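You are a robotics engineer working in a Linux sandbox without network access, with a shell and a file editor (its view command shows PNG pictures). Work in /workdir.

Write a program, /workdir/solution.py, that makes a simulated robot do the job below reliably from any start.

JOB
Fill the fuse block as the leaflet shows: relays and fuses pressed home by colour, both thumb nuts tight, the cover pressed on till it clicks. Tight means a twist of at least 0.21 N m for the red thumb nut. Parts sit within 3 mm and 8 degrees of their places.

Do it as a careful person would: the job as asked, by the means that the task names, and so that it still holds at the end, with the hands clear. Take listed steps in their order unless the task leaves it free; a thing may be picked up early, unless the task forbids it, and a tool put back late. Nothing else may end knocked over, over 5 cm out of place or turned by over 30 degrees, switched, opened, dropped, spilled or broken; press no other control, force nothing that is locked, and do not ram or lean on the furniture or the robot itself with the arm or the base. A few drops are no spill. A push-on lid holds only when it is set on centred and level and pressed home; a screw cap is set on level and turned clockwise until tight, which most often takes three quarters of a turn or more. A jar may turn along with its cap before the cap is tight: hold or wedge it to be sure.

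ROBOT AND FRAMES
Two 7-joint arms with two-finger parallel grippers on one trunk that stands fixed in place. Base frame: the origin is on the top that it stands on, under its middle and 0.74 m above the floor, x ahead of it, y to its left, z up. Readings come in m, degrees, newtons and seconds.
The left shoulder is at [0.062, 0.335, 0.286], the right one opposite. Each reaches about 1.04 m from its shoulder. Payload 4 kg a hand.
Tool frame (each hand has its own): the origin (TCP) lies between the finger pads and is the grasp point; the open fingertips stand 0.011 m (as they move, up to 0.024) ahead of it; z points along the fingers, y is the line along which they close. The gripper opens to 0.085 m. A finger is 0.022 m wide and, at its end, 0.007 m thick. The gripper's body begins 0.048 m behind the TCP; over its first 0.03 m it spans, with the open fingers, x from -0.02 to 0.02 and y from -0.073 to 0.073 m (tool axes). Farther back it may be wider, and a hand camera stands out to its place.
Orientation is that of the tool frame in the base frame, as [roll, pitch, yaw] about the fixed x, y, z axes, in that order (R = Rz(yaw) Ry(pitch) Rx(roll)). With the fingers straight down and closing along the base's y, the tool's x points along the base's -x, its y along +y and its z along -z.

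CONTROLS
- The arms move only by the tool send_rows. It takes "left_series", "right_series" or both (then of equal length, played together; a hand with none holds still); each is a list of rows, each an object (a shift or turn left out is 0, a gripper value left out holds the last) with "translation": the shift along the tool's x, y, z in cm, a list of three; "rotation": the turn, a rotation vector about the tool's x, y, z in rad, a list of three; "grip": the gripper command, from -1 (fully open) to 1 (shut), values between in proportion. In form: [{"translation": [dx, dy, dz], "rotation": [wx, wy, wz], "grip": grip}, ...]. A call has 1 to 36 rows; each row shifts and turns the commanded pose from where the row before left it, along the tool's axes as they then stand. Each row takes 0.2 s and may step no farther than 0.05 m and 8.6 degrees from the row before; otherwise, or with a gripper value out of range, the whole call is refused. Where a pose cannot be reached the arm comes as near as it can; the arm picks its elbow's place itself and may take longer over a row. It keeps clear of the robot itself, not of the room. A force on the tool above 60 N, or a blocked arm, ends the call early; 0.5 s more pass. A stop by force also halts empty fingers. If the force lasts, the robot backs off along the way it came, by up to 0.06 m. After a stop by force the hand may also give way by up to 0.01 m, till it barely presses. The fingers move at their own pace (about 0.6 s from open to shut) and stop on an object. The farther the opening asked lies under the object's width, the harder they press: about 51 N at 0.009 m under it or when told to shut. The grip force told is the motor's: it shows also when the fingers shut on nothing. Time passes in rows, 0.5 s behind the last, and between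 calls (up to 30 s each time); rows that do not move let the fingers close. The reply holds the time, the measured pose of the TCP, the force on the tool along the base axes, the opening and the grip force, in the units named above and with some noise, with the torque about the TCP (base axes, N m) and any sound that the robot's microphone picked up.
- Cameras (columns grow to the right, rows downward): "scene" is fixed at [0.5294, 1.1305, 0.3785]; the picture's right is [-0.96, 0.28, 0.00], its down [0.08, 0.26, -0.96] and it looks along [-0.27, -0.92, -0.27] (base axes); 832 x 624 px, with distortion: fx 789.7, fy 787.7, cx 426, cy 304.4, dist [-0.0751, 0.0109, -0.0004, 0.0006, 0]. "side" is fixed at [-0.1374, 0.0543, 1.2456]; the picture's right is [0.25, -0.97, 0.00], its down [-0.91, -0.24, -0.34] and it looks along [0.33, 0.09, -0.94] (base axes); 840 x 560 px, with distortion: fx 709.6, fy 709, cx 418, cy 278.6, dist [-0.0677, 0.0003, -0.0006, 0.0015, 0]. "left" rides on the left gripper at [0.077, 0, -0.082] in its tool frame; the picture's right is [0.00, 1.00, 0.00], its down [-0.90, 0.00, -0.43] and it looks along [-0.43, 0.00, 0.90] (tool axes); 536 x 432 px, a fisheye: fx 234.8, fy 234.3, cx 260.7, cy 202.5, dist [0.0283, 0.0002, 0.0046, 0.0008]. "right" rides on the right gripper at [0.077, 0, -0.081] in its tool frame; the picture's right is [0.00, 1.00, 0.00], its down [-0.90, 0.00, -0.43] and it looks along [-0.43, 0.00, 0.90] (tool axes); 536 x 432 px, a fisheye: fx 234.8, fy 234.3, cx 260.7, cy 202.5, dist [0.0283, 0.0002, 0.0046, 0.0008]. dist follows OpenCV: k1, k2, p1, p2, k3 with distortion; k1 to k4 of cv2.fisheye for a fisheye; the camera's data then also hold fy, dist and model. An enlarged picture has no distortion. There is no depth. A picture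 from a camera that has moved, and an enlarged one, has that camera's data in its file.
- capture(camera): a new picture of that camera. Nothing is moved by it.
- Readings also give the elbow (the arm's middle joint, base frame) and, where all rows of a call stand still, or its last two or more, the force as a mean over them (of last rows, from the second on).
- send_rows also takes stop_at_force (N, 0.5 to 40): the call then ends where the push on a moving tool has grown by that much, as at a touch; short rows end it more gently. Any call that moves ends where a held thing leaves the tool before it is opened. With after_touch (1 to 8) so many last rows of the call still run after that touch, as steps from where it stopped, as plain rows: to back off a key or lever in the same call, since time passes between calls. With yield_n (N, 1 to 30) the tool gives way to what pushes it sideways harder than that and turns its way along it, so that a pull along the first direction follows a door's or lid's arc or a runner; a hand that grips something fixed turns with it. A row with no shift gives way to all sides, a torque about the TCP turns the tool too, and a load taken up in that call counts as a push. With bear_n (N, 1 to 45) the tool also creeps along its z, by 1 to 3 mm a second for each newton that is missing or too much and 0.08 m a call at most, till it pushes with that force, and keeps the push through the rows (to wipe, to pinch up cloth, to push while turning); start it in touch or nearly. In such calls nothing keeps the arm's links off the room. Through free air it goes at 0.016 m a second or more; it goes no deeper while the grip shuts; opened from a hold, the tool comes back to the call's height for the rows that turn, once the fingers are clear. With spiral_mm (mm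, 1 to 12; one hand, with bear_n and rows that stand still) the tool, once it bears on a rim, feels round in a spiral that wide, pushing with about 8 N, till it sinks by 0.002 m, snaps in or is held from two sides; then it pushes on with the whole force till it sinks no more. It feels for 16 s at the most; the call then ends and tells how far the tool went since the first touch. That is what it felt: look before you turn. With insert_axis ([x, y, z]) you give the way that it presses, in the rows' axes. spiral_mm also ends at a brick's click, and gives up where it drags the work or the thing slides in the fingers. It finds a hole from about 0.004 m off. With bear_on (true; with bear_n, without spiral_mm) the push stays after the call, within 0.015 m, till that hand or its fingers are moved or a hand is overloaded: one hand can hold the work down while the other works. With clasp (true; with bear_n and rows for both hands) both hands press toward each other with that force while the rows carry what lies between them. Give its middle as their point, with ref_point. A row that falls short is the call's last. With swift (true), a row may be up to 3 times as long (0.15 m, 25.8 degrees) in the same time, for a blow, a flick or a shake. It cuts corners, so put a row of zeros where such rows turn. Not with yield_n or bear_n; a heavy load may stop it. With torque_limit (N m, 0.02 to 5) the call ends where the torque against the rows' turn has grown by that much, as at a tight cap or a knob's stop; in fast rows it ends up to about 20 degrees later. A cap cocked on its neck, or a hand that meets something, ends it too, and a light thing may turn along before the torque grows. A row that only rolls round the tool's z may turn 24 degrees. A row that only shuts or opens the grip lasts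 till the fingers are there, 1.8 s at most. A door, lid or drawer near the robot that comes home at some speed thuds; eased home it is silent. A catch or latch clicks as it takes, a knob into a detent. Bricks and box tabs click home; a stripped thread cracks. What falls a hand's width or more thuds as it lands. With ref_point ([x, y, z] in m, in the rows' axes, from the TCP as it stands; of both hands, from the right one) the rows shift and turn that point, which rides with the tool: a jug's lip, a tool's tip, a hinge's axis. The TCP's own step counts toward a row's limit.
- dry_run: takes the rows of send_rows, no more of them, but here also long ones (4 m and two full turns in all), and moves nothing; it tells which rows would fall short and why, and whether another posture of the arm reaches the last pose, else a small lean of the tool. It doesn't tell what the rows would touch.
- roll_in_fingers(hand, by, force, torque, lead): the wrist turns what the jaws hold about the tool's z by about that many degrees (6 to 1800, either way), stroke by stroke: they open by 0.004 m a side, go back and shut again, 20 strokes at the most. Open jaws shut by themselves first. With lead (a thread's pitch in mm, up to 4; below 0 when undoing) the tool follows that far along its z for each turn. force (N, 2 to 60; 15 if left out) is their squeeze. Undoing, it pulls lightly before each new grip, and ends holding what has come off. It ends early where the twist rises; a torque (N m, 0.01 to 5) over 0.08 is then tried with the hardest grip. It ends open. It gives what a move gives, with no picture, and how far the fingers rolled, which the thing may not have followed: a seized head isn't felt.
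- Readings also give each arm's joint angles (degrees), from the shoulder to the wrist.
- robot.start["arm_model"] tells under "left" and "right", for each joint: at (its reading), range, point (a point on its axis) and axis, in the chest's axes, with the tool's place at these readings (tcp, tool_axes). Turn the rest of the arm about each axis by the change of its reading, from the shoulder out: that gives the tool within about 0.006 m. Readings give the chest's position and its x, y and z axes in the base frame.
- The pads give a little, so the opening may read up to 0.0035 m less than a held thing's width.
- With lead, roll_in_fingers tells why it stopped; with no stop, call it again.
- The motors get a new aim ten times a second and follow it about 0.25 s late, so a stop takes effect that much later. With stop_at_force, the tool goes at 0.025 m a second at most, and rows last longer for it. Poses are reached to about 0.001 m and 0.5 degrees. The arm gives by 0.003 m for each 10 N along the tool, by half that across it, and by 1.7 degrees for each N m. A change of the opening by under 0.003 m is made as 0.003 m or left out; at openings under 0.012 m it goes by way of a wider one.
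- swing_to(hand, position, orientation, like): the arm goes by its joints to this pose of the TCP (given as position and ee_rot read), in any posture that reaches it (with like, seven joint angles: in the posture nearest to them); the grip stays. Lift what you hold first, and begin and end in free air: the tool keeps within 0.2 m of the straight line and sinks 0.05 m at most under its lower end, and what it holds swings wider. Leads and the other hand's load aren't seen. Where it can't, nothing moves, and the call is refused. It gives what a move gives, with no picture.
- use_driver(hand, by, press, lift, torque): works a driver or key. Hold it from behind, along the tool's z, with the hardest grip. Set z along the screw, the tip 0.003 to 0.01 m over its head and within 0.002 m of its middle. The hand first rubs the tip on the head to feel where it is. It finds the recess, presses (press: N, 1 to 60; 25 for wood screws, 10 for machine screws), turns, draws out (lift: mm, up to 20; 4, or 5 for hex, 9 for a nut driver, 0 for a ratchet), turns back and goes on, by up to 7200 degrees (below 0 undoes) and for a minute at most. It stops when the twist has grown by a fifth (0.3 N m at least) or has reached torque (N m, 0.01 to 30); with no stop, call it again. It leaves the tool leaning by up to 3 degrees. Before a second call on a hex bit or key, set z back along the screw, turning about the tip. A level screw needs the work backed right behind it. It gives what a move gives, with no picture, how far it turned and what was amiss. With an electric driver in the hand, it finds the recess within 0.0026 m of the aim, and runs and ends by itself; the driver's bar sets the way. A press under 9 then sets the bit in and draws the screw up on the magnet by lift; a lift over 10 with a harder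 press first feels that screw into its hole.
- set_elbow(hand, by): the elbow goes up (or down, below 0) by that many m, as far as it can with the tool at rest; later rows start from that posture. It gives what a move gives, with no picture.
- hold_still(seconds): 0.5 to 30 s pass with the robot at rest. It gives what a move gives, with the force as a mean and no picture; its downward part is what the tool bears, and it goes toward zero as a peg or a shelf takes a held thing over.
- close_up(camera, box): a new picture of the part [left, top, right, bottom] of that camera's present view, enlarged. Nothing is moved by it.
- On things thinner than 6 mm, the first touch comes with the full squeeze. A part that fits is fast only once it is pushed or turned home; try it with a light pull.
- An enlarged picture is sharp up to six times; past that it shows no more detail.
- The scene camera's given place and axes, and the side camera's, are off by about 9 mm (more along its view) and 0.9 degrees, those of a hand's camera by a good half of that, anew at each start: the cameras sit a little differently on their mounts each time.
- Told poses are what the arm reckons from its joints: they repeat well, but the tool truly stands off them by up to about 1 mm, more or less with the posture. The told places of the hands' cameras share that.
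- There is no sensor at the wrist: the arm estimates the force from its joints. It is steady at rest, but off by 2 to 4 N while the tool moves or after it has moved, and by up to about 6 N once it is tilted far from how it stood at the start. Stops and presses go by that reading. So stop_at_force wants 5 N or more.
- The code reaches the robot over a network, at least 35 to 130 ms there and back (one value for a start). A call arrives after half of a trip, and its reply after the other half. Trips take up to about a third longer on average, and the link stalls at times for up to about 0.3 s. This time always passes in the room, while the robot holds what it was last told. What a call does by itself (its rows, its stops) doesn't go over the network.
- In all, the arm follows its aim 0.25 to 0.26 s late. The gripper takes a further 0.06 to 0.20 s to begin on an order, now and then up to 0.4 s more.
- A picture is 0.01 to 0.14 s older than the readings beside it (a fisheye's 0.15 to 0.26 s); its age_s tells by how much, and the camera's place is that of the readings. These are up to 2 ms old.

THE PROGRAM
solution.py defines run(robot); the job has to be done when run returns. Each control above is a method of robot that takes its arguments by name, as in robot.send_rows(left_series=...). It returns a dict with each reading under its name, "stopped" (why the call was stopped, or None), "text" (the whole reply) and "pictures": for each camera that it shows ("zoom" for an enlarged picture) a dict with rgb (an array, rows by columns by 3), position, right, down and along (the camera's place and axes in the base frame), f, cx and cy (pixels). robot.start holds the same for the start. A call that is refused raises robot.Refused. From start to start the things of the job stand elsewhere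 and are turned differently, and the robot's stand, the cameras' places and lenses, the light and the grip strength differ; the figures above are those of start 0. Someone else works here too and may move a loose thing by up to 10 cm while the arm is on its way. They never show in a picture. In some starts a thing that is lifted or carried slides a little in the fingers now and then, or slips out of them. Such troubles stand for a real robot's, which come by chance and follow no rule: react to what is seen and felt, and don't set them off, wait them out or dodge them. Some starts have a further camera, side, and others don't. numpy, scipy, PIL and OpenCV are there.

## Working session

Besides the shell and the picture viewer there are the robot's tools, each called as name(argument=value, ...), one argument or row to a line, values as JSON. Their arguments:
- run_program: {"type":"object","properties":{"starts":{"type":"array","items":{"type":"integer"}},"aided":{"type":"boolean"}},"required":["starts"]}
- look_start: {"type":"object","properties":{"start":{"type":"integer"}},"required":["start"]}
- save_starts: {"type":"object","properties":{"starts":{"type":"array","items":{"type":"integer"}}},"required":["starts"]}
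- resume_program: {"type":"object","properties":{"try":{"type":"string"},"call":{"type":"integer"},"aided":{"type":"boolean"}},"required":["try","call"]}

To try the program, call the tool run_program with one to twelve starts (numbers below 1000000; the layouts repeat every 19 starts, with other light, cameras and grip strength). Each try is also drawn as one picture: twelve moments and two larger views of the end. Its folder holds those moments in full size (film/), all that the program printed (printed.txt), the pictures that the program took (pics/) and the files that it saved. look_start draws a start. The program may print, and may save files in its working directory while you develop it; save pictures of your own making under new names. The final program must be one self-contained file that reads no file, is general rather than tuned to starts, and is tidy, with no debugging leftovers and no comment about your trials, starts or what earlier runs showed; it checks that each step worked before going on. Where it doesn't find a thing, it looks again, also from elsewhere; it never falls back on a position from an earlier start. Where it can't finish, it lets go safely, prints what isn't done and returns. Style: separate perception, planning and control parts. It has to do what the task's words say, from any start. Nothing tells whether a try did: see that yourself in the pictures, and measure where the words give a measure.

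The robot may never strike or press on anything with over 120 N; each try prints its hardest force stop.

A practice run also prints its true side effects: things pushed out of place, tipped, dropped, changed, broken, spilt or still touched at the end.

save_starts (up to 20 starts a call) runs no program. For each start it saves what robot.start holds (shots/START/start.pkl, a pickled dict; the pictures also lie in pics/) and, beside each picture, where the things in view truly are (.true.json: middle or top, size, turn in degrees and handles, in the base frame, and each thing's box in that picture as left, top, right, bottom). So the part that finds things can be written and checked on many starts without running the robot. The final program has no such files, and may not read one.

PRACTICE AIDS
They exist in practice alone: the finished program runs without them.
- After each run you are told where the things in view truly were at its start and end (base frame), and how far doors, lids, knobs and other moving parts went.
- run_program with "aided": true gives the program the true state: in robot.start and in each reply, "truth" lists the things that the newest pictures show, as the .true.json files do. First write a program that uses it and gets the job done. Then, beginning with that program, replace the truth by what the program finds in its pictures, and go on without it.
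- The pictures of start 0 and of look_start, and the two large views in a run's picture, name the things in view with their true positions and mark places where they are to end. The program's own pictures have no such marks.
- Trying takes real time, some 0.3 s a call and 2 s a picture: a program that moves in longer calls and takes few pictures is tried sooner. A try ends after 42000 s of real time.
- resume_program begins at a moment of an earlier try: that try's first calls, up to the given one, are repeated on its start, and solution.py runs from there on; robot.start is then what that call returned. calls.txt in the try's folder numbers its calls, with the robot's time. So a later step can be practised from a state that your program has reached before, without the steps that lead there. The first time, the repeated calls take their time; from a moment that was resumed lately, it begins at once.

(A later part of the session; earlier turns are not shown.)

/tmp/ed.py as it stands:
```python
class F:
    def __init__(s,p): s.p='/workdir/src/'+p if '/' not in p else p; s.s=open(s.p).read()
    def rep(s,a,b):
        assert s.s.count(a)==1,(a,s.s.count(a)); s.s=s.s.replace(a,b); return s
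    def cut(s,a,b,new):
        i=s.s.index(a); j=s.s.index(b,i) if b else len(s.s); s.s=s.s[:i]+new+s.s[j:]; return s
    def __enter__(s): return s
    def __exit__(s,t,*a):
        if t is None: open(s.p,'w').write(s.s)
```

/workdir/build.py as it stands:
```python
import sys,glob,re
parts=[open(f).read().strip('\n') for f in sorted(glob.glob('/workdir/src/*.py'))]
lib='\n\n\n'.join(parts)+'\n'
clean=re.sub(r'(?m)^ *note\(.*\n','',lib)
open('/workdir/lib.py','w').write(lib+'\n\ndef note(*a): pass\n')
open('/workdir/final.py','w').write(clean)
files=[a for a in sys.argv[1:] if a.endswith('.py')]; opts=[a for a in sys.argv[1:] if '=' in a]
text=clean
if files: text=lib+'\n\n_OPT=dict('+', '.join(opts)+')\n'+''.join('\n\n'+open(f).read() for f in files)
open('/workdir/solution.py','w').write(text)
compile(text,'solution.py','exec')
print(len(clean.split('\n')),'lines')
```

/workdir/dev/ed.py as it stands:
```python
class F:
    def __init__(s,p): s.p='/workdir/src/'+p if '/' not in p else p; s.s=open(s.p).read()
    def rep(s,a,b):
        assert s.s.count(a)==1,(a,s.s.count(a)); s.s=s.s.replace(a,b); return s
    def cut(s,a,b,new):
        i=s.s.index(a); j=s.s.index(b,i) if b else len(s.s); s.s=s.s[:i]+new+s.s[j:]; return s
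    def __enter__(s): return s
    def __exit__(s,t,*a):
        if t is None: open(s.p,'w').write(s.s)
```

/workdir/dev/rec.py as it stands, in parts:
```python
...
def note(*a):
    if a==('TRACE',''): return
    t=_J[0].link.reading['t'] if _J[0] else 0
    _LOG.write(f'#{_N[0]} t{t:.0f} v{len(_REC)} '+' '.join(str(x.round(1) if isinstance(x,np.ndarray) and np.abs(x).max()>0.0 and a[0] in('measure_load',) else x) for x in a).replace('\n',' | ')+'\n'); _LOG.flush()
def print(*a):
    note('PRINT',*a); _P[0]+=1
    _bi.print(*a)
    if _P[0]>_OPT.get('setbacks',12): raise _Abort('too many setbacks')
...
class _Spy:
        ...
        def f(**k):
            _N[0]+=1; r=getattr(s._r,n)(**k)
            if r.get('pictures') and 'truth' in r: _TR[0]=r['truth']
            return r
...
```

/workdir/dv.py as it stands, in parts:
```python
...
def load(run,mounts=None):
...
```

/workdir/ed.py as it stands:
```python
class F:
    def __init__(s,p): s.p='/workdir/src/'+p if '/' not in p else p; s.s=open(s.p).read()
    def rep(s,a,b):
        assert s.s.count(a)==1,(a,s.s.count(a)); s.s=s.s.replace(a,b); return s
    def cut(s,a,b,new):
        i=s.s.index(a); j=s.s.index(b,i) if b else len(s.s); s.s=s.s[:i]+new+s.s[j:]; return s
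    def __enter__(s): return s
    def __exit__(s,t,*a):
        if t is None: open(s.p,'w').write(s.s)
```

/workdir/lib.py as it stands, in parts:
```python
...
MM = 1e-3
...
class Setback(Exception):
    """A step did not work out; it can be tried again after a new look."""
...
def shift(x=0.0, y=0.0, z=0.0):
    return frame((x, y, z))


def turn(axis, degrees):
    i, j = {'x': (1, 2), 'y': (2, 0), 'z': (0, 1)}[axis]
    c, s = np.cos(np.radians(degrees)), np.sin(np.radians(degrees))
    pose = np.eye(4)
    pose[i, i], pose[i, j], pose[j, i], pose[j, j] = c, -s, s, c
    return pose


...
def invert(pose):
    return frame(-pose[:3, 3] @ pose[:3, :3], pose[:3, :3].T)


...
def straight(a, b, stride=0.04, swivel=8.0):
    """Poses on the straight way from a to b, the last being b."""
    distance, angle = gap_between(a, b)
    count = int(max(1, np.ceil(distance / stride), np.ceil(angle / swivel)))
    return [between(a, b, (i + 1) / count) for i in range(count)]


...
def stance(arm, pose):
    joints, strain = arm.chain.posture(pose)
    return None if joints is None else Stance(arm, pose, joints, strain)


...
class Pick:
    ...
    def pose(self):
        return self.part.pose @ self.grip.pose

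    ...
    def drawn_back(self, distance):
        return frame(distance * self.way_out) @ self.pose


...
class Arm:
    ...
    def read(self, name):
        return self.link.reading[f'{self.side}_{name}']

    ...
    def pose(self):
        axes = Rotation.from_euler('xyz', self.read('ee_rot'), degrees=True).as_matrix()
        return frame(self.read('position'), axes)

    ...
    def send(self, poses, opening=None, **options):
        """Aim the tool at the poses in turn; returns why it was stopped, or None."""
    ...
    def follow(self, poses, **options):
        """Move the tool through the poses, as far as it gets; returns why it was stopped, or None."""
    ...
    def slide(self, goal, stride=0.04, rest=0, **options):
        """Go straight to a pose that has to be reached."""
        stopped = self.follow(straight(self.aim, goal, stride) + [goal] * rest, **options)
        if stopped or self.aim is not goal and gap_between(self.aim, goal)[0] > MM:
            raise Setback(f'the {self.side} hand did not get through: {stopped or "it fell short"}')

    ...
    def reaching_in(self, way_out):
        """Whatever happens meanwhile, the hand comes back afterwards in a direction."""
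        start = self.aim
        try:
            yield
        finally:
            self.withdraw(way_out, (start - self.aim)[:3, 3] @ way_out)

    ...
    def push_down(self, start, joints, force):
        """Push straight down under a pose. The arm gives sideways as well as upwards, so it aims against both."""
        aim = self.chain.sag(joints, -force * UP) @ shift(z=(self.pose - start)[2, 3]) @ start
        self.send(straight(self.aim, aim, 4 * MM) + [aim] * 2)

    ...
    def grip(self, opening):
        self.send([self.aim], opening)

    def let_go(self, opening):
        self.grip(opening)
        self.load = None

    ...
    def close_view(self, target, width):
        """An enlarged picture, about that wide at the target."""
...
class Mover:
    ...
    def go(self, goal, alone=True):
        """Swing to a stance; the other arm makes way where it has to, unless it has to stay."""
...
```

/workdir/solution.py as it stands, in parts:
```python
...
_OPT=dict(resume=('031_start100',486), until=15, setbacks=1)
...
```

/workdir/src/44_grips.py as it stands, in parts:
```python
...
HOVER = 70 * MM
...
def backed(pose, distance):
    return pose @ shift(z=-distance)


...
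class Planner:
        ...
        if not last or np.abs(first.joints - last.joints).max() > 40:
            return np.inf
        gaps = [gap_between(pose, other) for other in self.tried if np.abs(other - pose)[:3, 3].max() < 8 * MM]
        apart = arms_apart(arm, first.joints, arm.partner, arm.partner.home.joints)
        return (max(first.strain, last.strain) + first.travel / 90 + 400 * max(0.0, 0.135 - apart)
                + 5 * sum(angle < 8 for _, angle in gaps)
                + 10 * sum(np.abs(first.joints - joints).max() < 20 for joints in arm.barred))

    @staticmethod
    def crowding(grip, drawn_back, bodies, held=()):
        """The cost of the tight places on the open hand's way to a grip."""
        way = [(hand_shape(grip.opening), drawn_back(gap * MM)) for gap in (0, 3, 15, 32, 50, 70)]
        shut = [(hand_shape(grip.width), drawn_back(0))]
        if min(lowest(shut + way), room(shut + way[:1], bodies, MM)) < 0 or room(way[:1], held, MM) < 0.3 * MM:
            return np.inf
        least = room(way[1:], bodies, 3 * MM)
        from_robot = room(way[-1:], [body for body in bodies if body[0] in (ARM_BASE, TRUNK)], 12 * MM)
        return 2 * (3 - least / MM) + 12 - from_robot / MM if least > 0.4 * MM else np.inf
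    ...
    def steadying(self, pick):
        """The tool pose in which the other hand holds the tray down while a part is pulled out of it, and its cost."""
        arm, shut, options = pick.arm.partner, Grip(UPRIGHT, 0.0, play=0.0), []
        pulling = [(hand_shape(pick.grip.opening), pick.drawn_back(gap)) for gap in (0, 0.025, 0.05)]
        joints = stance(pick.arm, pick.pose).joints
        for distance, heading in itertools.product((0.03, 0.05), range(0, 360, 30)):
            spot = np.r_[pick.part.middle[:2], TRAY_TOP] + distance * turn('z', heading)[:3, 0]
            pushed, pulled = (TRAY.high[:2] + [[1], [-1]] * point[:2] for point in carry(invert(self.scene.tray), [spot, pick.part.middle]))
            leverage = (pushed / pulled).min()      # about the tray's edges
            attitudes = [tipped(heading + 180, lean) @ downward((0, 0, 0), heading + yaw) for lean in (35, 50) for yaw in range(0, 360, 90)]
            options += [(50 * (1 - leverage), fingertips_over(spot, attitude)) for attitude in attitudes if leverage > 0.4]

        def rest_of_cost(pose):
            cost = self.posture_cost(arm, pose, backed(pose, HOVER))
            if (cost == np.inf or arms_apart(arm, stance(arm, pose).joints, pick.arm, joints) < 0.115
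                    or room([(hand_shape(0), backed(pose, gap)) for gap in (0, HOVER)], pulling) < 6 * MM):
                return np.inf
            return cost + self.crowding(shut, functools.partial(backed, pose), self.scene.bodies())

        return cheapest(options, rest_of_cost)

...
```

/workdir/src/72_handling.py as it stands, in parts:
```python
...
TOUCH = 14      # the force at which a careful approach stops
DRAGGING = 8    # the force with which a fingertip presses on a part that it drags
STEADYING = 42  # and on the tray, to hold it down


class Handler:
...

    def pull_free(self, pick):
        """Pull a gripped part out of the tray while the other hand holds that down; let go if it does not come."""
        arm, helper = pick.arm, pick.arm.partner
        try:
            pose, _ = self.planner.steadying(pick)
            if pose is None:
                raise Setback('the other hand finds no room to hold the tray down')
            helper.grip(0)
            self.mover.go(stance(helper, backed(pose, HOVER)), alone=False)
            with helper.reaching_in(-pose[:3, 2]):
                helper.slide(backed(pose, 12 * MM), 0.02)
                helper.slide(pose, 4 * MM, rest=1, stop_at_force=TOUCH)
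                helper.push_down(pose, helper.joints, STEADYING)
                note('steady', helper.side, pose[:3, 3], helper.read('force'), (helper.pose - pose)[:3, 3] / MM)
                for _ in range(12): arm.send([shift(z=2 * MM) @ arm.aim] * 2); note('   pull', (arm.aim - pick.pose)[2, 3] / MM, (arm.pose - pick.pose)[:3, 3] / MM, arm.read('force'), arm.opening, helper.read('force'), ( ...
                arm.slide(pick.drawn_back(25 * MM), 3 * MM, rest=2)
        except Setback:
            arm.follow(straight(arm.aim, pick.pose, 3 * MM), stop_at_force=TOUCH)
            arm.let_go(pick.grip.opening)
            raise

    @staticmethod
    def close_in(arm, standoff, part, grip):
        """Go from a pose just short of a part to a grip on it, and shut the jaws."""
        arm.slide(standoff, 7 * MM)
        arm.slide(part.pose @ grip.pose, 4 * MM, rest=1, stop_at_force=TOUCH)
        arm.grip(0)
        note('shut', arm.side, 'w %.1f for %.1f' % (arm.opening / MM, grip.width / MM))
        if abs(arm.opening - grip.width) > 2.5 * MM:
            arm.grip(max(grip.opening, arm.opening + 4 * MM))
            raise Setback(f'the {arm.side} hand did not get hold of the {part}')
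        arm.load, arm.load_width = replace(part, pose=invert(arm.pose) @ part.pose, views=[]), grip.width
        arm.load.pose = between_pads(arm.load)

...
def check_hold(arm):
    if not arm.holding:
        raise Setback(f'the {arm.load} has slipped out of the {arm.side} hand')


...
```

resume_program(
  try="031_start100",
  call=485,
  aided=true,
)

```text
start 100: the program ran to its end; ended at 1332 s after 115 calls; force stops 1, the hardest at 60 N; side effects: none; picture: runs/033_start100/film.png
truly, at the start (base frame, m): main fuse middle [0.333, -0.156, 0.028], turned -90.0 degrees; black plug-in relay middle [0.383, -0.072, 0.025], turned -90.0 degrees; grey plug-in relay middle [0.448, 0.075, 0.014], turned 85.0 degrees; green plug-in relay middle [0.383, -0.12, 0.025], turned -90.0 degrees; black plug-in relay middle [0.425, -0.263, 0.014], turned -25.0 degrees; grey plug-in relay middle [0.383, -0.024, 0.025], turned -90.0 degrees; orange maxi fuse middle [0.325, -0.056, 0.023], turned -90.0 degrees; blue maxi fuse middle [0.325, 0.028, 0.023], turned -90.0 degrees; green maxi fuse middle [0.325, -0.098, 0.023], turned -90.0 degrees; red maxi fuse middle [0.325, -0.014, 0.023], turned -90.0 degrees; red blade fuse middle [0.269, -0.055, 0.021], turned -90.0 degrees; blue blade fuse middle [0.158, 0.082, 0.002], turned -34.0 degrees; beige blade fuse middle [0.161, -0.079, 0.002], turned -142.0 degrees; yellow blade fuse middle [0.298, -0.028, 0.021], turned -78.0 degrees; blue blade fuse middle [0.269, -0.084, 0.021], turned -90.0 degrees; green blade fuse middle [0.269, -0.026, 0.021], turned -90.0 degrees
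truly, at the end (base frame, m): main fuse middle [0.277, 0.159, 0.045], turned -90.0 degrees; black plug-in relay middle [0.359, 0.336, 0.055], turned -90.0 degrees; grey plug-in relay middle [0.359, 0.146, 0.065], turned -88.0 degrees; green plug-in relay middle [0.359, 0.24, 0.055], turned -90.0 degrees; black plug-in relay middle [0.359, 0.192, 0.055], turned -90.0 degrees; grey plug-in relay middle [0.359, 0.288, 0.056], turned -90.0 degrees; orange maxi fuse middle [0.3, 0.343, 0.054], turned -90.0 degrees; blue maxi fuse middle [0.3, 0.304, 0.054], turned -90.0 degrees; green maxi fuse middle [0.3, 0.265, 0.054], turned -90.0 degrees; red maxi fuse middle [0.3, 0.226, 0.054], turned -90.0 degrees; red blade fuse middle [0.263, 0.349, 0.046], turned -90.0 degrees; blue blade fuse middle [0.158, 0.082, 0.002], turned -34.0 degrees; beige blade fuse middle [0.263, 0.297, 0.046], turned 90.0 degrees; yellow blade fuse middle [0.263, 0.271, 0.047], turned -90.0 degrees; blue blade fuse middle [0.263, 0.323, 0.046], turned -90.0 degrees; green blade fuse middle [0.269, -0.029, 0.021], turned -89.0 degrees
yellow blade fuse (20 A): the right hand did not get through: it fell short
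ABORT until
```

```bash
cd /workdir; ./lg 033_start100 170 'snapshot|   press' | head -30
```

```text
#486 t1125 v0 pick_for == yellow blade fuse (20 A): right fit at [ 0.298 -0.028  0.024] q0.96 up 1.00 lean 10 gripcost 3.8 cpu 15.8
#495 t1154 v2 shut right w 5.2 for 5.1
#501 t1165 v2 steady left [0.327 0.023 0.042] [-1.4, -0.3, 42.2] [-0.242  0.01  -2.594]
#502 t1166 v2    pull 2.0000000000000018 [-0.289  0.116 -0.387] [3.9, -1.0, -4.0] 0.0052 [-1.4, -0.3, 42.5] [-0.242  0.01  -2.594]
#503 t1167 v2    pull 4.0000000000000036 [-0.289  0.116 -0.287] [4.4, -1.1, -10.3] 0.0052 [-1.3, -0.2, 42.5] [-0.242  0.01  -2.594]
#504 t1168 v2    pull 6.000000000000005 [-0.289  0.216 -0.087] [5.1, -1.2, -16.2] 0.0052 [-1.4, -0.2, 42.5] [-0.242  0.01  -2.594]
#505 t1169 v2    pull 8.000000000000007 [-0.289  0.216  0.113] [5.9, -0.5, -20.9] 0.0052 [-1.4, -0.3, 42.7] [-0.242  0.01  -2.594]
#506 t1170 v2    pull 10.000000000000009 [-0.289  0.116  0.613] [5.2, 1.8, -25.4] 0.0052 [-1.5, -0.3, 42.5] [-0.242  0.01  -2.594]
#507 t1171 v2    pull 12.00000000000001 [-0.289  0.316  1.013] [5.5, 2.5, -29.4] 0.0052 [-1.6, 0.1, 43.1] [-0.242  0.11  -2.394]
#508 t1172 v2    pull 14.000000000000012 [-0.189 -0.084  2.213] [5.5, 1.8, -31.8] 0.0052 [-1.7, 0.3, 44.7] [-0.242  0.21  -2.094]
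#509 t1173 v2    pull 16.000000000000014 [-0.289  0.016  4.113] [7.3, 0.8, -32.1] 0.0052 [-2.1, 1.2, 46.0] [-0.342  0.41  -1.994]
#510 t1174 v2    pull 18.000000000000014 [-0.389  0.116  6.613] [7.2, 1.4, -32.5] 0.0052 [-2.4, 2.0, 46.6] [-0.342  0.61  -1.694]
#511 t1175 v2     send_rows right F [1.8, -1.5, 1.4] w 0.0 stopped in row 2 (left hand): the force on the tool passed its limit at 60 N (the readings are from after the s
#511 t1175 v2    pull 27.01275234903486 [ 0.711 -0.084 27.013] [1.8, -1.5, 1.4] 0.0 [-0.6, -0.7, 2.0] [ 0.058  0.51  -1.794]
#512 t1176 v2    pull 29.01275234903486 [-0.189  0.216 17.413] [1.6, -1.6, 0.1] 0.0 [-1.0, -1.7, 3.8] [-0.342  0.11  -1.994]
#513 t1177 v2    pull 31.012752349034862 [-0.089 -0.084 20.013] [1.5, -1.7, 0.6] 0.0 [-1.0, -1.6, 4.0] [-0.342  0.21  -2.094]
#518 t1185 v2     send_rows right stop_at_force=14 F [1.2, -1.8, 2.5] w 0.0 stopped in row 5 (right hand): the force on the tool changed by as much as was asked; the comm
#520 t1188 v2 PRINT yellow blade fuse (20 A): the right hand did not get through: it fell short
#526 t1194 v4 pick_for == yellow blade fuse (20 A): right fit at [ 0.297 -0.028  0.024] q0.96 up 1.00 lean 10 gripcost 3.8 cpu 15.4
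#535 t1227 v6 shut right w 5.2 for 5.1
#540 t1234 v6 steady left [0.326 0.024 0.042] [-0.8, 1.1, 39.2] [ 0.916  1.84  -3.594]
#541 t1235 v6    pull 2.0000000000000018 [0.194 0.324 0.008] [2.9, -1.3, -3.9] 0.0052 [-0.8, 1.1, 39.1] [ 0.916  1.94  -3.594]
#542 t1236 v6    pull 4.0000000000000036 [0.194 0.324 0.108] [3.5, -1.5, -10.4] 0.0052 [-0.7, 1.1, 39.3] [ 0.916  1.94  -3.594]
#543 t1237 v6    pull 6.000000000000005 [0.194 0.424 0.208] [4.3, -1.7, -16.3] 0.0052 [-0.7, 1.2, 39.3] [ 0.916  1.94  -3.594]
#544 t1238 v6    pull 8.000000000000007 [0.194 0.424 0.408] [5.0, -1.1, -21.0] 0.0052 [-0.6, 1.1, 39.3] [ 0.916  1.94  -3.694]
#545 t1239 v6    pull 10.000000000000009 [0.194 0.524 0.608] [5.8, -0.2, -25.7] 0.0052 [-0.7, 1.1, 39.4] [ 0.916  1.94  -3.694]
#546 t1240 v6    pull 12.00000000000001 [-0.006  0.524  1.508] [5.7, 1.7, -27.9] 0.0052 [-0.8, 1.7, 40.2] [ 0.916  2.04  -3.394]
#547 t1241 v6    pull 14.000000000000005 [-0.006  0.324  2.708] [7.1, 0.3, -29.6] 0.0052 [-1.5, 2.5, 41.4] [ 0.616  2.14  -3.094]
#548 t1242 v6    pull 16.000000000000007 [-0.206 -0.276  4.508] [6.6, 1.2, -30.4] 0.0052 [-1.8, 2.5, 42.4] [ 0.416  1.44  -2.294]
#549 t1243 v6    pull 18.000000000000007 [-0.206  0.124  6.008] [6.8, 1.9, -32.2] 0.0052 [-2.0, 3.3, 43.7] [ 0.416  1.74  -1.794]
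```

```bash
cd /workdir && ./lg 033_start100 170 'snapshot|   press' | sed -n 31,60p; ./py - <<'E'
from dv import *
d=pickle.load(open('runs/033_start100/rec.pkl','rb'))
for i,r in enumerate(d['views']):
    T=r['truth']; T=T['things'] if isinstance(T,dict) else T
    print(i,r['tag'],[(t['name'][:6],t['centre'],t['yaw'],t['tilt']) for t in T if t['name'][:6] in('yellow','grey p')])
E
```

```text
#550 t1244 v6    pull 20.00000000000001 [-0.106 -0.376  7.808] [6.7, 2.8, -33.4] 0.0052 [-2.0, 3.5, 45.2] [ 0.716  1.84  -1.394]
#551 t1245 v6    pull 22.00000000000001 [ 0.094 -0.476  9.708] [7.7, 1.8, -34.4] 0.0052 [-2.5, 5.3, 48.3] [ 0.716  2.24  -0.894]
#552 t1246 v6    pull 24.000000000000014 [ 0.094 -2.076 12.008] [6.4, -1.6, -31.9] 0.0052 [-2.4, 4.9, 47.1] [ 0.716  2.24  -0.894]
#560 t1263 v7 measure_load right 1 moved [ 5.3 -0.2  3.8] ang 15.5 q 0.71
#560 t1263 v7       held err [6.1 0.5 3.7] tilt 13/15
#560 t1263 v7 line_up 20 A right lean 10 block [-0.5 -0.5  0. ]
#568 t1276 v9 measure_load right 2 moved [-3.9  0.7 -4.1] ang 28.3 q 0.89
#568 t1276 v9       held err [-0.8  1.2  0.2] tilt 42/45
#574 t1290 v10 measure_load right 1 moved [ 0.  -0.2 -0. ] ang 14.3 q 0.66
#574 t1290 v10       held err [ 0.8  1.5 -0.1] tilt 2/14
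#574 t1290 v10 line_up 20 A right lean 3 block [-0.5 -0.6  0. ]
#582 t1303 v12 measure_load right 2 moved [-0.6  0.2 -0.2] ang 14.3 q 0.85
#582 t1303 v12       held err [-0.9  2.2 -0.5] tilt 43/44
#588 t1316 v13 measure_load right 1 moved [ 0.5 -0.2  0.4] ang 0.1 q 0.76
#588 t1316 v13       held err [ 0.2  1.  -0.1] tilt 1/0
#588 t1316 v13 line_up 20 A right lean 3 block [-0.4 -0.6  0. ]
#594 t1324 v13 felt (0, 0) sunk 2.8 [0.1 0.2 4.3]
#597 t1328 v13     send_rows right F [2.3, 0.2, 23.8] w 0.0052 heard: snap
#601 t1332 v14 look_at yellow blade fuse off [-0.   0.1  0.8] ang 0.2 q 0.95
#601 t1332 v14 ABORT until
#601 t1332 v14 END real 287 cpu 39
0 approach [('grey p', [0.358, 0.142, 0.066], -90.0, 0), ('grey p', [0.359, 0.288, 0.056], -90.0, 2), ('yellow', [0.298, -0.028, 0.021], -78.0, 0)]
1 take_up [('grey p', [0.358, 0.142, 0.066], -90.0, 0), ('grey p', [0.359, 0.288, 0.056], -90.0, 2), ('yellow', [0.298, -0.028, 0.021], -78.0, 0)]
2 check_tray/locate [('grey p', [0.358, 0.142, 0.066], -90.0, 0), ('grey p', [0.359, 0.288, 0.056], -90.0, 2), ('yellow', [0.298, -0.028, 0.023], -78.0, 2)]
3 search [('grey p', [0.358, 0.142, 0.066], -90.0, 0), ('grey p', [0.359, 0.288, 0.056], -90.0, 2), ('yellow', [0.298, -0.028, 0.023], -78.0, 2)]
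4 approach [('grey p', [0.358, 0.142, 0.066], -90.0, 0), ('grey p', [0.359, 0.288, 0.056], -90.0, 2), ('yellow', [0.298, -0.028, 0.023], -78.0, 2)]
5 take_up [('grey p', [0.358, 0.142, 0.066], -90.0, 0), ('grey p', [0.359, 0.288, 0.056], -90.0, 2), ('yellow', [0.298, -0.028, 0.023], -78.0, 2)]
6 line_up [('grey p', [0.359, 0.146, 0.065], -88.0, 6), ('grey p', [0.359, 0.288, 0.056], -90.0, 2), ('yellow', [0.263, 0.271, 0.065], -90.0, 13)]
7 inspect [('grey p', [0.359, 0.146, 0.065], -88.0, 6), ('grey p', [0.359, 0.288, 0.056], -90.0, 2), ('yellow', [0.426, -0.005, 0.134], 179.0, 42)]
8 inspect [('grey p', [0.359, 0.146, 0.065], -88.0, 6), ('grey p', [0.359, 0.288, 0.056], -90.0, 2), ('yellow', [0.426, -0.005, 0.134], 179.0, 42)]
9 line_up [('grey p', [0.359, 0.146, 0.065], -88.0, 6), ('grey p', [0.359, 0.288, 0.056], -90.0, 2), ('yellow', [0.264, 0.271, 0.064], -90.0, 2)]
10 inspect [('grey p', [0.359, 0.146, 0.065], -88.0, 6), ('grey p', [0.359, 0.288, 0.056], -90.0, 2), ('yellow', [0.421, -0.003, 0.13], 179.0, 43)]
11 inspect [('grey p', [0.359, 0.146, 0.065], -88.0, 6), ('grey p', [0.359, 0.288, 0.056], -90.0, 2), ('yellow', [0.421, -0.003, 0.13], 179.0, 43)]
12 line_up [('grey p', [0.359, 0.146, 0.065], -88.0, 6), ('grey p', [0.359, 0.288, 0.056], -90.0, 2), ('yellow', [0.264, 0.271, 0.064], -90.0, 1)]
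13 look_at [('grey p', [0.359, 0.146, 0.065], -88.0, 6), ('grey p', [0.359, 0.288, 0.056], -90.0, 2), ('yellow', [0.263, 0.271, 0.047], -90.0, 0)]
```

```bash
cd /workdir && ./py - <<'E'
from ed import F
with F('72_handling.py') as f:
    f.cut("                for _ in range(12): arm.send(", "                arm.slide(pick.drawn_back(25 * MM), 3 * MM, rest=2)", "                _wiggle(arm, helper, pick, pose)\n")
E
cat > dev/t_wig.py <<'E'
def _wiggle(arm,helper,pick,pose):
    base=pick.part.pose@shift(z=-3*MM); grip=invert(base)@arm.aim
    def rep(s): note('   ',s,(arm.pose-pick.pose)[:3,3].round(4)/MM,arm.read('force'),arm.read('wrist_torque'),arm.opening,helper.read('force'),(helper.pose-pose)[:3,3].round(4)/MM)
    for axis,amp in _OPT['wig']:
        for k in range(2):
            for a in (amp,-amp):
                up=(arm.pose-pick.pose)[2,3]+5.5*MM
                goal=shift(z=up)@base@turn(axis,a)@grip
                arm.send(straight(arm.aim,goal,3*MM,4)+[goal]*2); rep(f'{axis} {a}')
                if (arm.pose-pick.pose)[2,3]>9*MM: return
E
python build.py dev/rec.py dev/t_wig.py "resume=('031_start100',486)" until=15 setbacks=0 "wig=[('y',5),('x',6),('z',7),('z',14)]"
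```

```text
2630 lines
```

resume_program(
  try="031_start100",
  call=485,
  aided=true,
)

```text
start 100: the program ran to its end; ended at 1188 s after 28 calls; force stops 0; side effects: none; picture: runs/034_start100/film.png
truly, at the start (base frame, m): main fuse middle [0.333, -0.156, 0.028], turned -90.0 degrees; black plug-in relay middle [0.383, -0.072, 0.025], turned -90.0 degrees; grey plug-in relay middle [0.448, 0.075, 0.014], turned 85.0 degrees; green plug-in relay middle [0.383, -0.12, 0.025], turned -90.0 degrees; black plug-in relay middle [0.425, -0.263, 0.014], turned -25.0 degrees; grey plug-in relay middle [0.383, -0.024, 0.025], turned -90.0 degrees; orange maxi fuse middle [0.325, -0.056, 0.023], turned -90.0 degrees; blue maxi fuse middle [0.325, 0.028, 0.023], turned -90.0 degrees; green maxi fuse middle [0.325, -0.098, 0.023], turned -90.0 degrees; red maxi fuse middle [0.325, -0.014, 0.023], turned -90.0 degrees; red blade fuse middle [0.269, -0.055, 0.021], turned -90.0 degrees; blue blade fuse middle [0.158, 0.082, 0.002], turned -34.0 degrees; beige blade fuse middle [0.161, -0.079, 0.002], turned -142.0 degrees; yellow blade fuse middle [0.298, -0.028, 0.021], turned -78.0 degrees; blue blade fuse middle [0.269, -0.084, 0.021], turned -90.0 degrees; green blade fuse middle [0.269, -0.026, 0.021], turned -90.0 degrees
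truly, at the end (base frame, m): main fuse middle [0.277, 0.159, 0.045], turned -90.0 degrees; black plug-in relay middle [0.359, 0.336, 0.055], turned -90.0 degrees; grey plug-in relay middle [0.358, 0.142, 0.066], turned -90.0 degrees; green plug-in relay middle [0.359, 0.24, 0.055], turned -90.0 degrees; black plug-in relay middle [0.359, 0.192, 0.055], turned -90.0 degrees; grey plug-in relay middle [0.359, 0.288, 0.056], turned -90.0 degrees; orange maxi fuse middle [0.3, 0.343, 0.054], turned -90.0 degrees; blue maxi fuse middle [0.3, 0.304, 0.054], turned -90.0 degrees; green maxi fuse middle [0.3, 0.265, 0.054], turned -90.0 degrees; red maxi fuse middle [0.3, 0.226, 0.054], turned -90.0 degrees; red blade fuse middle [0.263, 0.349, 0.046], turned -90.0 degrees; blue blade fuse middle [0.158, 0.082, 0.002], turned -34.0 degrees; beige blade fuse middle [0.263, 0.297, 0.046], turned 90.0 degrees; yellow blade fuse middle [0.298, -0.027, 0.023], turned -78.0 degrees; blue blade fuse middle [0.263, 0.323, 0.046], turned -90.0 degrees; green blade fuse middle [0.269, -0.026, 0.021], turned -90.0 degrees
yellow blade fuse (20 A): the yellow blade fuse has slipped out of the right hand
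ABORT too many setbacks
```

```bash
cd /workdir && ./lg 034_start100 170 'snapshot|   press' | head -36
```

```text
#486 t1125 v0 pick_for == yellow blade fuse (20 A): right fit at [ 0.298 -0.028  0.024] q0.96 up 1.00 lean 10 gripcost 3.8 cpu 16.1
#495 t1154 v2 shut right w 5.2 for 5.1
#501 t1165 v2 steady left [0.327 0.023 0.042] [-0.7, 1.7, 44.6] [ 0.102  0.849 -2.894]
#502 t1167 v2     y 5 [-0.9  2.3  0.8] [1.6, -3.1, -14.7] [0.32, 0.26, 0.15] 0.0052 [-0.6, 1.9, 44.7] [ 0.2  0.8 -2.9]
#503 t1168 v2     y -5 [ 0.  -1.8  0.7] [-0.7, 1.3, -15.4] [0.11, 0.12, 0.02] 0.0052 [-0.7, 1.8, 44.9] [ 0.2  0.8 -2.9]
#504 t1170 v2     y 5 [-1.1  2.2  2.5] [0.6, -3.7, -12.7] [0.21, 0.14, 0.09] 0.0052 [-0.3, 1.4, 44.8] [ 0.1  0.8 -2.9]
#505 t1172 v2     y -5 [ 0.1 -1.8  2.9] [0.9, -0.4, -16.0] [0.05, 0.08, 0.05] 0.0052 [-0.3, 1.5, 45.0] [ 0.1  0.8 -2.9]
#506 t1173 v2     x 6 [1.7 1.  3.6] [-0.1, -0.2, -15.5] [0.25, 0.27, 0.11] 0.0052 [-0.3, 1.3, 44.9] [ 0.1  0.8 -2.9]
#507 t1175 v2     x -6 [-2.9 -0.1  4.2] [4.3, -0.7, -16.1] [0.25, 0.33, 0.24] 0.0052 [-0.1, 1.4, 45.0] [ 0.1  0.8 -2.9]
#508 t1176 v2     x 6 [1.9 1.2 4.9] [-1.1, -0.4, -15.4] [0.29, -0.02, 0.14] 0.0052 [-0.2, 1.4, 44.9] [ 0.1  0.8 -2.9]
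#509 t1178 v2     x -6 [-3.2 -0.   5.7] [5.2, 0.0, -15.8] [0.21, 0.47, 0.11] 0.0052 [-0.2, 1.4, 44.9] [ 0.1  0.8 -2.9]
#510 t1180 v2     send_rows right F [2.4, -0.9, 0.7] w 0.0 stopped in row 5 (right hand): the held thing left the tool; the commanded pose is now the measured one
#510 t1180 v2     z 7 [ 1.   0.6 11.9] [2.4, -0.9, 0.7] [0.2, 0.14, 0.12] 0.0 [0.7, 0.1, 4.5] [ 0.1  0.8 -2.8]
#514 t1188 v2 PRINT yellow blade fuse (20 A): the yellow blade fuse has slipped out of the right hand
#514 t1188 v2 ABORT too many setbacks
#514 t1188 v2 END real 100 cpu 18
```

```bash
cd /workdir && cat > dev/t_wig.py <<'E'
def _wiggle(arm,helper,pick,pose):
    base=pick.part.pose@shift(z=-3*MM); grip=invert(base)@arm.aim
    def rep(s):
        arm.close_view(pick.part.middle,0.05); T=_TR[0]; T=T['things'] if isinstance(T,dict) else T
        note('   ',s,(arm.pose-pick.pose)[:3,3].round(4)/MM,arm.read('force'),arm.read('wrist_torque'),arm.opening,helper.read('force')[2],[(t['centre'],t['yaw'],t['tilt']) for t in T if 'yellow' in t['name']])
    for axis,amp,n in _OPT['wig']:
        for k in range(n):
            for a in (amp,-amp):
                up=(arm.pose-pick.pose)[2,3]+4.5*MM
                goal=shift(z=up)@base@turn(axis,a)@grip
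                arm.send(straight(arm.aim,goal,3*MM,6)+[goal]*2); rep(f'{axis} {a}')
                if (arm.pose-pick.pose)[2,3]>11*MM or not arm.holding: return
E
python build.py dev/rec.py dev/t_wig.py "resume=('031_start100',486)" until=15 setbacks=0 "wig=[('z',14,3),('x',10,4)]"
```

```text
2630 lines
```

resume_program(
  try="031_start100",
  call=485,
  aided=true,
)

```text
start 100: the program ran to its end; ended at 1188 s after 33 calls; force stops 0; side effects: none; picture: runs/035_start100/film.png
truly, at the start (base frame, m): main fuse middle [0.333, -0.156, 0.028], turned -90.0 degrees; black plug-in relay middle [0.383, -0.072, 0.025], turned -90.0 degrees; grey plug-in relay middle [0.448, 0.075, 0.014], turned 85.0 degrees; green plug-in relay middle [0.383, -0.12, 0.025], turned -90.0 degrees; black plug-in relay middle [0.425, -0.263, 0.014], turned -25.0 degrees; grey plug-in relay middle [0.383, -0.024, 0.025], turned -90.0 degrees; orange maxi fuse middle [0.325, -0.056, 0.023], turned -90.0 degrees; blue maxi fuse middle [0.325, 0.028, 0.023], turned -90.0 degrees; green maxi fuse middle [0.325, -0.098, 0.023], turned -90.0 degrees; red maxi fuse middle [0.325, -0.014, 0.023], turned -90.0 degrees; red blade fuse middle [0.269, -0.055, 0.021], turned -90.0 degrees; blue blade fuse middle [0.158, 0.082, 0.002], turned -34.0 degrees; beige blade fuse middle [0.161, -0.079, 0.002], turned -142.0 degrees; yellow blade fuse middle [0.298, -0.028, 0.021], turned -78.0 degrees; blue blade fuse middle [0.269, -0.084, 0.021], turned -90.0 degrees; green blade fuse middle [0.269, -0.026, 0.021], turned -90.0 degrees
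truly, at the end (base frame, m): main fuse middle [0.277, 0.159, 0.045], turned -90.0 degrees; black plug-in relay middle [0.359, 0.336, 0.055], turned -90.0 degrees; grey plug-in relay middle [0.358, 0.142, 0.066], turned -90.0 degrees; green plug-in relay middle [0.359, 0.24, 0.055], turned -90.0 degrees; black plug-in relay middle [0.359, 0.192, 0.055], turned -90.0 degrees; grey plug-in relay middle [0.359, 0.288, 0.056], turned -90.0 degrees; orange maxi fuse middle [0.3, 0.343, 0.054], turned -90.0 degrees; blue maxi fuse middle [0.3, 0.304, 0.054], turned -90.0 degrees; green maxi fuse middle [0.3, 0.265, 0.054], turned -90.0 degrees; red maxi fuse middle [0.3, 0.226, 0.054], turned -90.0 degrees; red blade fuse middle [0.263, 0.349, 0.046], turned -90.0 degrees; blue blade fuse middle [0.158, 0.082, 0.002], turned -34.0 degrees; beige blade fuse middle [0.263, 0.297, 0.046], turned 90.0 degrees; yellow blade fuse middle [0.298, -0.027, 0.023], turned -78.0 degrees; blue blade fuse middle [0.263, 0.323, 0.046], turned -90.0 degrees; green blade fuse middle [0.269, -0.026, 0.021], turned -90.0 degrees
yellow blade fuse (20 A): the right hand did not get through: stopped in row 3 (right hand): the held thing left the tool; the commanded pose is now the measured one
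ABORT too many setbacks
```

```bash
cd /workdir && ./lg 035_start100 170 'snapshot|   press' | head -36
```

```text
#486 t1125 v0 pick_for == yellow blade fuse (20 A): right fit at [ 0.298 -0.028  0.024] q0.96 up 1.00 lean 10 gripcost 3.8 cpu 16.4
#495 t1155 v2 shut right w 5.2 for 5.1
#501 t1166 v2 steady left [0.327 0.023 0.042] [-1.3, 1.0, 43.1] [ 0.031  0.328 -2.594]
#503 t1168 v3     z 14 [ 1.   0.1 -0.4] [2.4, -1.3, -10.4] [0.19, 0.12, -0.79] 0.0088 43.1 [([0.298, -0.028, 0.021], -77.0, 1)]
#505 t1170 v4     z -14 [-1.2  0.7  0.5] [5.0, -3.7, -10.3] [0.03, 0.23, 1.07] 0.0088 43.2 [([0.298, -0.028, 0.022], -79.0, 0)]
#507 t1172 v5     z 14 [0.7 0.9 1.4] [1.7, -0.7, -12.1] [0.21, 0.03, -0.93] 0.0088 43.4 [([0.298, -0.028, 0.022], -77.0, 1)]
#509 t1174 v6     z -14 [-1.1  1.1  2.1] [3.9, -2.9, -12.7] [0.28, 0.21, 1.12] 0.0088 43.4 [([0.298, -0.028, 0.022], -79.0, 1)]
#511 t1176 v7     z 14 [0.7 0.7 2.7] [2.5, -0.7, -12.5] [0.13, 0.39, -0.86] 0.0088 43.2 [([0.298, -0.028, 0.022], -77.0, 1)]
#513 t1178 v8     z -14 [0.9 1.  8.6] [3.3, -2.1, 3.9] [0.13, 0.13, 0.06] 0.0 43.4 [([0.298, -0.027, 0.022], -78.0, 3)]
#514 t1180 v8     send_rows right F [1.2, -1.7, -0.6] w 0.0 stopped in row 3 (right hand): the held thing left the tool; the commanded pose is now the measured one
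#517 t1185 v8     send_rows right stop_at_force=14 F [1.1, -1.9, 1.3] w 0.0 stopped in row 5 (right hand): the force on the tool changed by as much as was asked; the comm
#519 t1188 v8 PRINT yellow blade fuse (20 A): the right hand did not get through: stopped in row 3 (right hand): the held thing left the tool; the commanded pose is now t
#519 t1188 v8 ABORT too many setbacks
#519 t1188 v8 END real 97 cpu 19
```

```bash
cd /workdir && ./py - <<'E'
from ed import F
with F('72_handling.py') as f:
    f.cut("    def pull_free(self, pick):", "    @staticmethod\n    def close_in(", '''    def pull_free(self, pick):
        """Ease a gripped part out of the tray with a steady pull; let go if it does not come."""
        arm = pick.arm
        try:
            with self.holding_tray(pick):
                start, joints = arm.aim, arm.joints
                for _ in range(120):
                    arm.push_down(start, joints, -PULLING)
                    note('   pull', (arm.pose - start)[:3, 3] / MM, arm.read('force'), arm.opening, arm.partner.read('force'))
                    check_hold(arm)
                    if (arm.pose - start)[2, 3] > pick.part.kind.engage + 5 * MM:
                        break
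                arm.slide(pick.drawn_back(30 * MM), 4 * MM, rest=2)
        except Setback:
            arm.follow(straight(arm.aim, pick.drawn_back(5 * MM), 3 * MM), stop_at_force=TOUCH)
            arm.let_go(pick.grip.opening)
            raise

    @contextlib.contextmanager
    def holding_tray(self, pick):
        """Meanwhile the other hand holds the tray down beside a pick."""
        arm, (pose, _) = pick.arm.partner, self.planner.steadying(pick)
        if pose is None:
            raise Setback('the other hand finds no room to hold the tray down')
        arm.grip(0)
        self.mover.go(stance(arm, backed(pose, HOVER)), alone=False)
        with arm.reaching_in(-pose[:3, 2]):
            arm.slide(backed(pose, 12 * MM), 0.02)
            arm.slide(pose, 4 * MM, rest=1, stop_at_force=TOUCH)
            arm.push_down(pose, arm.joints, STEADYING)
            yield

''')
    f.rep("STEADYING = 42  # and on the tray, to hold it down\n", "STEADYING = 40  # and on the tray, to hold it down\nPULLING = 19    # the force with which a wedged part is drawn out\n")
with F('44_grips.py') as f:
    f.rep("if leverage > 0.4]", "if leverage > 0.45]")
E
python build.py dev/rec.py "resume=('031_start100',486)" until=15 setbacks=2
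```

```text
2642 lines
```

resume_program(
  try="031_start100",
  call=485,
  aided=true,
)

```text
start 100: the program ran to its end; ended at 1219 s after 55 calls; force stops 0; side effects: none; picture: runs/036_start100/film.png
truly, at the start (base frame, m): main fuse middle [0.333, -0.156, 0.028], turned -90.0 degrees; black plug-in relay middle [0.383, -0.072, 0.025], turned -90.0 degrees; grey plug-in relay middle [0.448, 0.075, 0.014], turned 85.0 degrees; green plug-in relay middle [0.383, -0.12, 0.025], turned -90.0 degrees; black plug-in relay middle [0.425, -0.263, 0.014], turned -25.0 degrees; grey plug-in relay middle [0.383, -0.024, 0.025], turned -90.0 degrees; orange maxi fuse middle [0.325, -0.056, 0.023], turned -90.0 degrees; blue maxi fuse middle [0.325, 0.028, 0.023], turned -90.0 degrees; green maxi fuse middle [0.325, -0.098, 0.023], turned -90.0 degrees; red maxi fuse middle [0.325, -0.014, 0.023], turned -90.0 degrees; red blade fuse middle [0.269, -0.055, 0.021], turned -90.0 degrees; blue blade fuse middle [0.158, 0.082, 0.002], turned -34.0 degrees; beige blade fuse middle [0.161, -0.079, 0.002], turned -142.0 degrees; yellow blade fuse middle [0.298, -0.028, 0.021], turned -78.0 degrees; blue blade fuse middle [0.269, -0.084, 0.021], turned -90.0 degrees; green blade fuse middle [0.269, -0.026, 0.021], turned -90.0 degrees
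truly, at the end (base frame, m): main fuse middle [0.277, 0.159, 0.045], turned -90.0 degrees; black plug-in relay middle [0.359, 0.336, 0.055], turned -90.0 degrees; grey plug-in relay middle [0.359, 0.145, 0.065], turned -88.0 degrees; green plug-in relay middle [0.359, 0.24, 0.055], turned -90.0 degrees; black plug-in relay middle [0.359, 0.192, 0.055], turned -90.0 degrees; grey plug-in relay middle [0.359, 0.288, 0.056], turned -90.0 degrees; orange maxi fuse middle [0.3, 0.343, 0.054], turned -90.0 degrees; blue maxi fuse middle [0.3, 0.304, 0.054], turned -90.0 degrees; green maxi fuse middle [0.3, 0.265, 0.054], turned -90.0 degrees; red maxi fuse middle [0.3, 0.226, 0.054], turned -90.0 degrees; red blade fuse middle [0.263, 0.349, 0.046], turned -90.0 degrees; blue blade fuse middle [0.158, 0.082, 0.002], turned -34.0 degrees; beige blade fuse middle [0.263, 0.297, 0.046], turned 90.0 degrees; yellow blade fuse middle [0.263, 0.271, 0.047], turned -90.0 degrees; blue blade fuse middle [0.263, 0.323, 0.046], turned -90.0 degrees; green blade fuse middle [0.269, -0.026, 0.021], turned -90.0 degrees
ABORT until
```

```bash
cd /workdir && ./lg 036_start100 150 'snapshot|   press' | awk '!/pull/ || NR%3==0' | head -50
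```

```text
#486 t1125 v0 pick_for == yellow blade fuse (20 A): right fit at [ 0.298 -0.028  0.024] q0.96 up 1.00 lean 10 gripcost 3.8 cpu 15.0
#495 t1153 v2 shut right w 5.2 for 5.1
#502 t1166 v2    pull [-0.129 -0.123  0.213] [1.2, -3.6, -21.5] 0.0052 [-1.3, 0.6, 42.5]
#505 t1170 v2    pull [-0.029 -0.123  1.213] [1.3, -4.0, -23.7] 0.0052 [-1.4, 0.7, 42.4]
#508 t1173 v2    pull [-0.029 -0.123  1.713] [0.8, -4.2, -21.8] 0.0052 [-1.3, 0.6, 42.5]
#511 t1177 v2    pull [0.171 0.177 2.713] [1.2, -4.1, -24.1] 0.0052 [-1.4, 0.6, 42.6]
#514 t1180 v2    pull [-0.029  0.377  3.313] [1.0, -4.3, -22.3] 0.0052 [-1.4, 0.5, 42.5]
#517 t1184 v2    pull [0.171 0.277 3.913] [0.9, -4.5, -21.4] 0.0052 [-1.4, 0.7, 42.5]
#520 t1187 v2    pull [ 2.371  2.477 14.213] [2.1, -1.3, 1.2] 0.0052 [-1.4, 0.6, 42.2]
#528 t1203 v3 measure_load right 1 moved [0.1 0.4 0.2] ang 0.2 q 0.82
#528 t1203 v3       held err [-0.5 -0.1  0.2] tilt 1/0
#528 t1203 v3 line_up 20 A right lean 10 block None
#534 t1210 v3 felt (0, 0) sunk 2.6 [0.4 0.3 3.6]
#537 t1215 v3     send_rows right F [2.6, 0.1, 22.6] w 0.0052 heard: snap
#541 t1219 v4 look_at yellow blade fuse off [ 0.1 -0.1  0.7] ang 0.5 q 0.96
#541 t1219 v4 ABORT until
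#541 t1219 v4 END real 141 cpu 18
```

```bash
cd /workdir && python build.py dev/rec.py setbacks=14 tmax=3500 && cp -r src bak/src_037
```

```text
2642 lines
```

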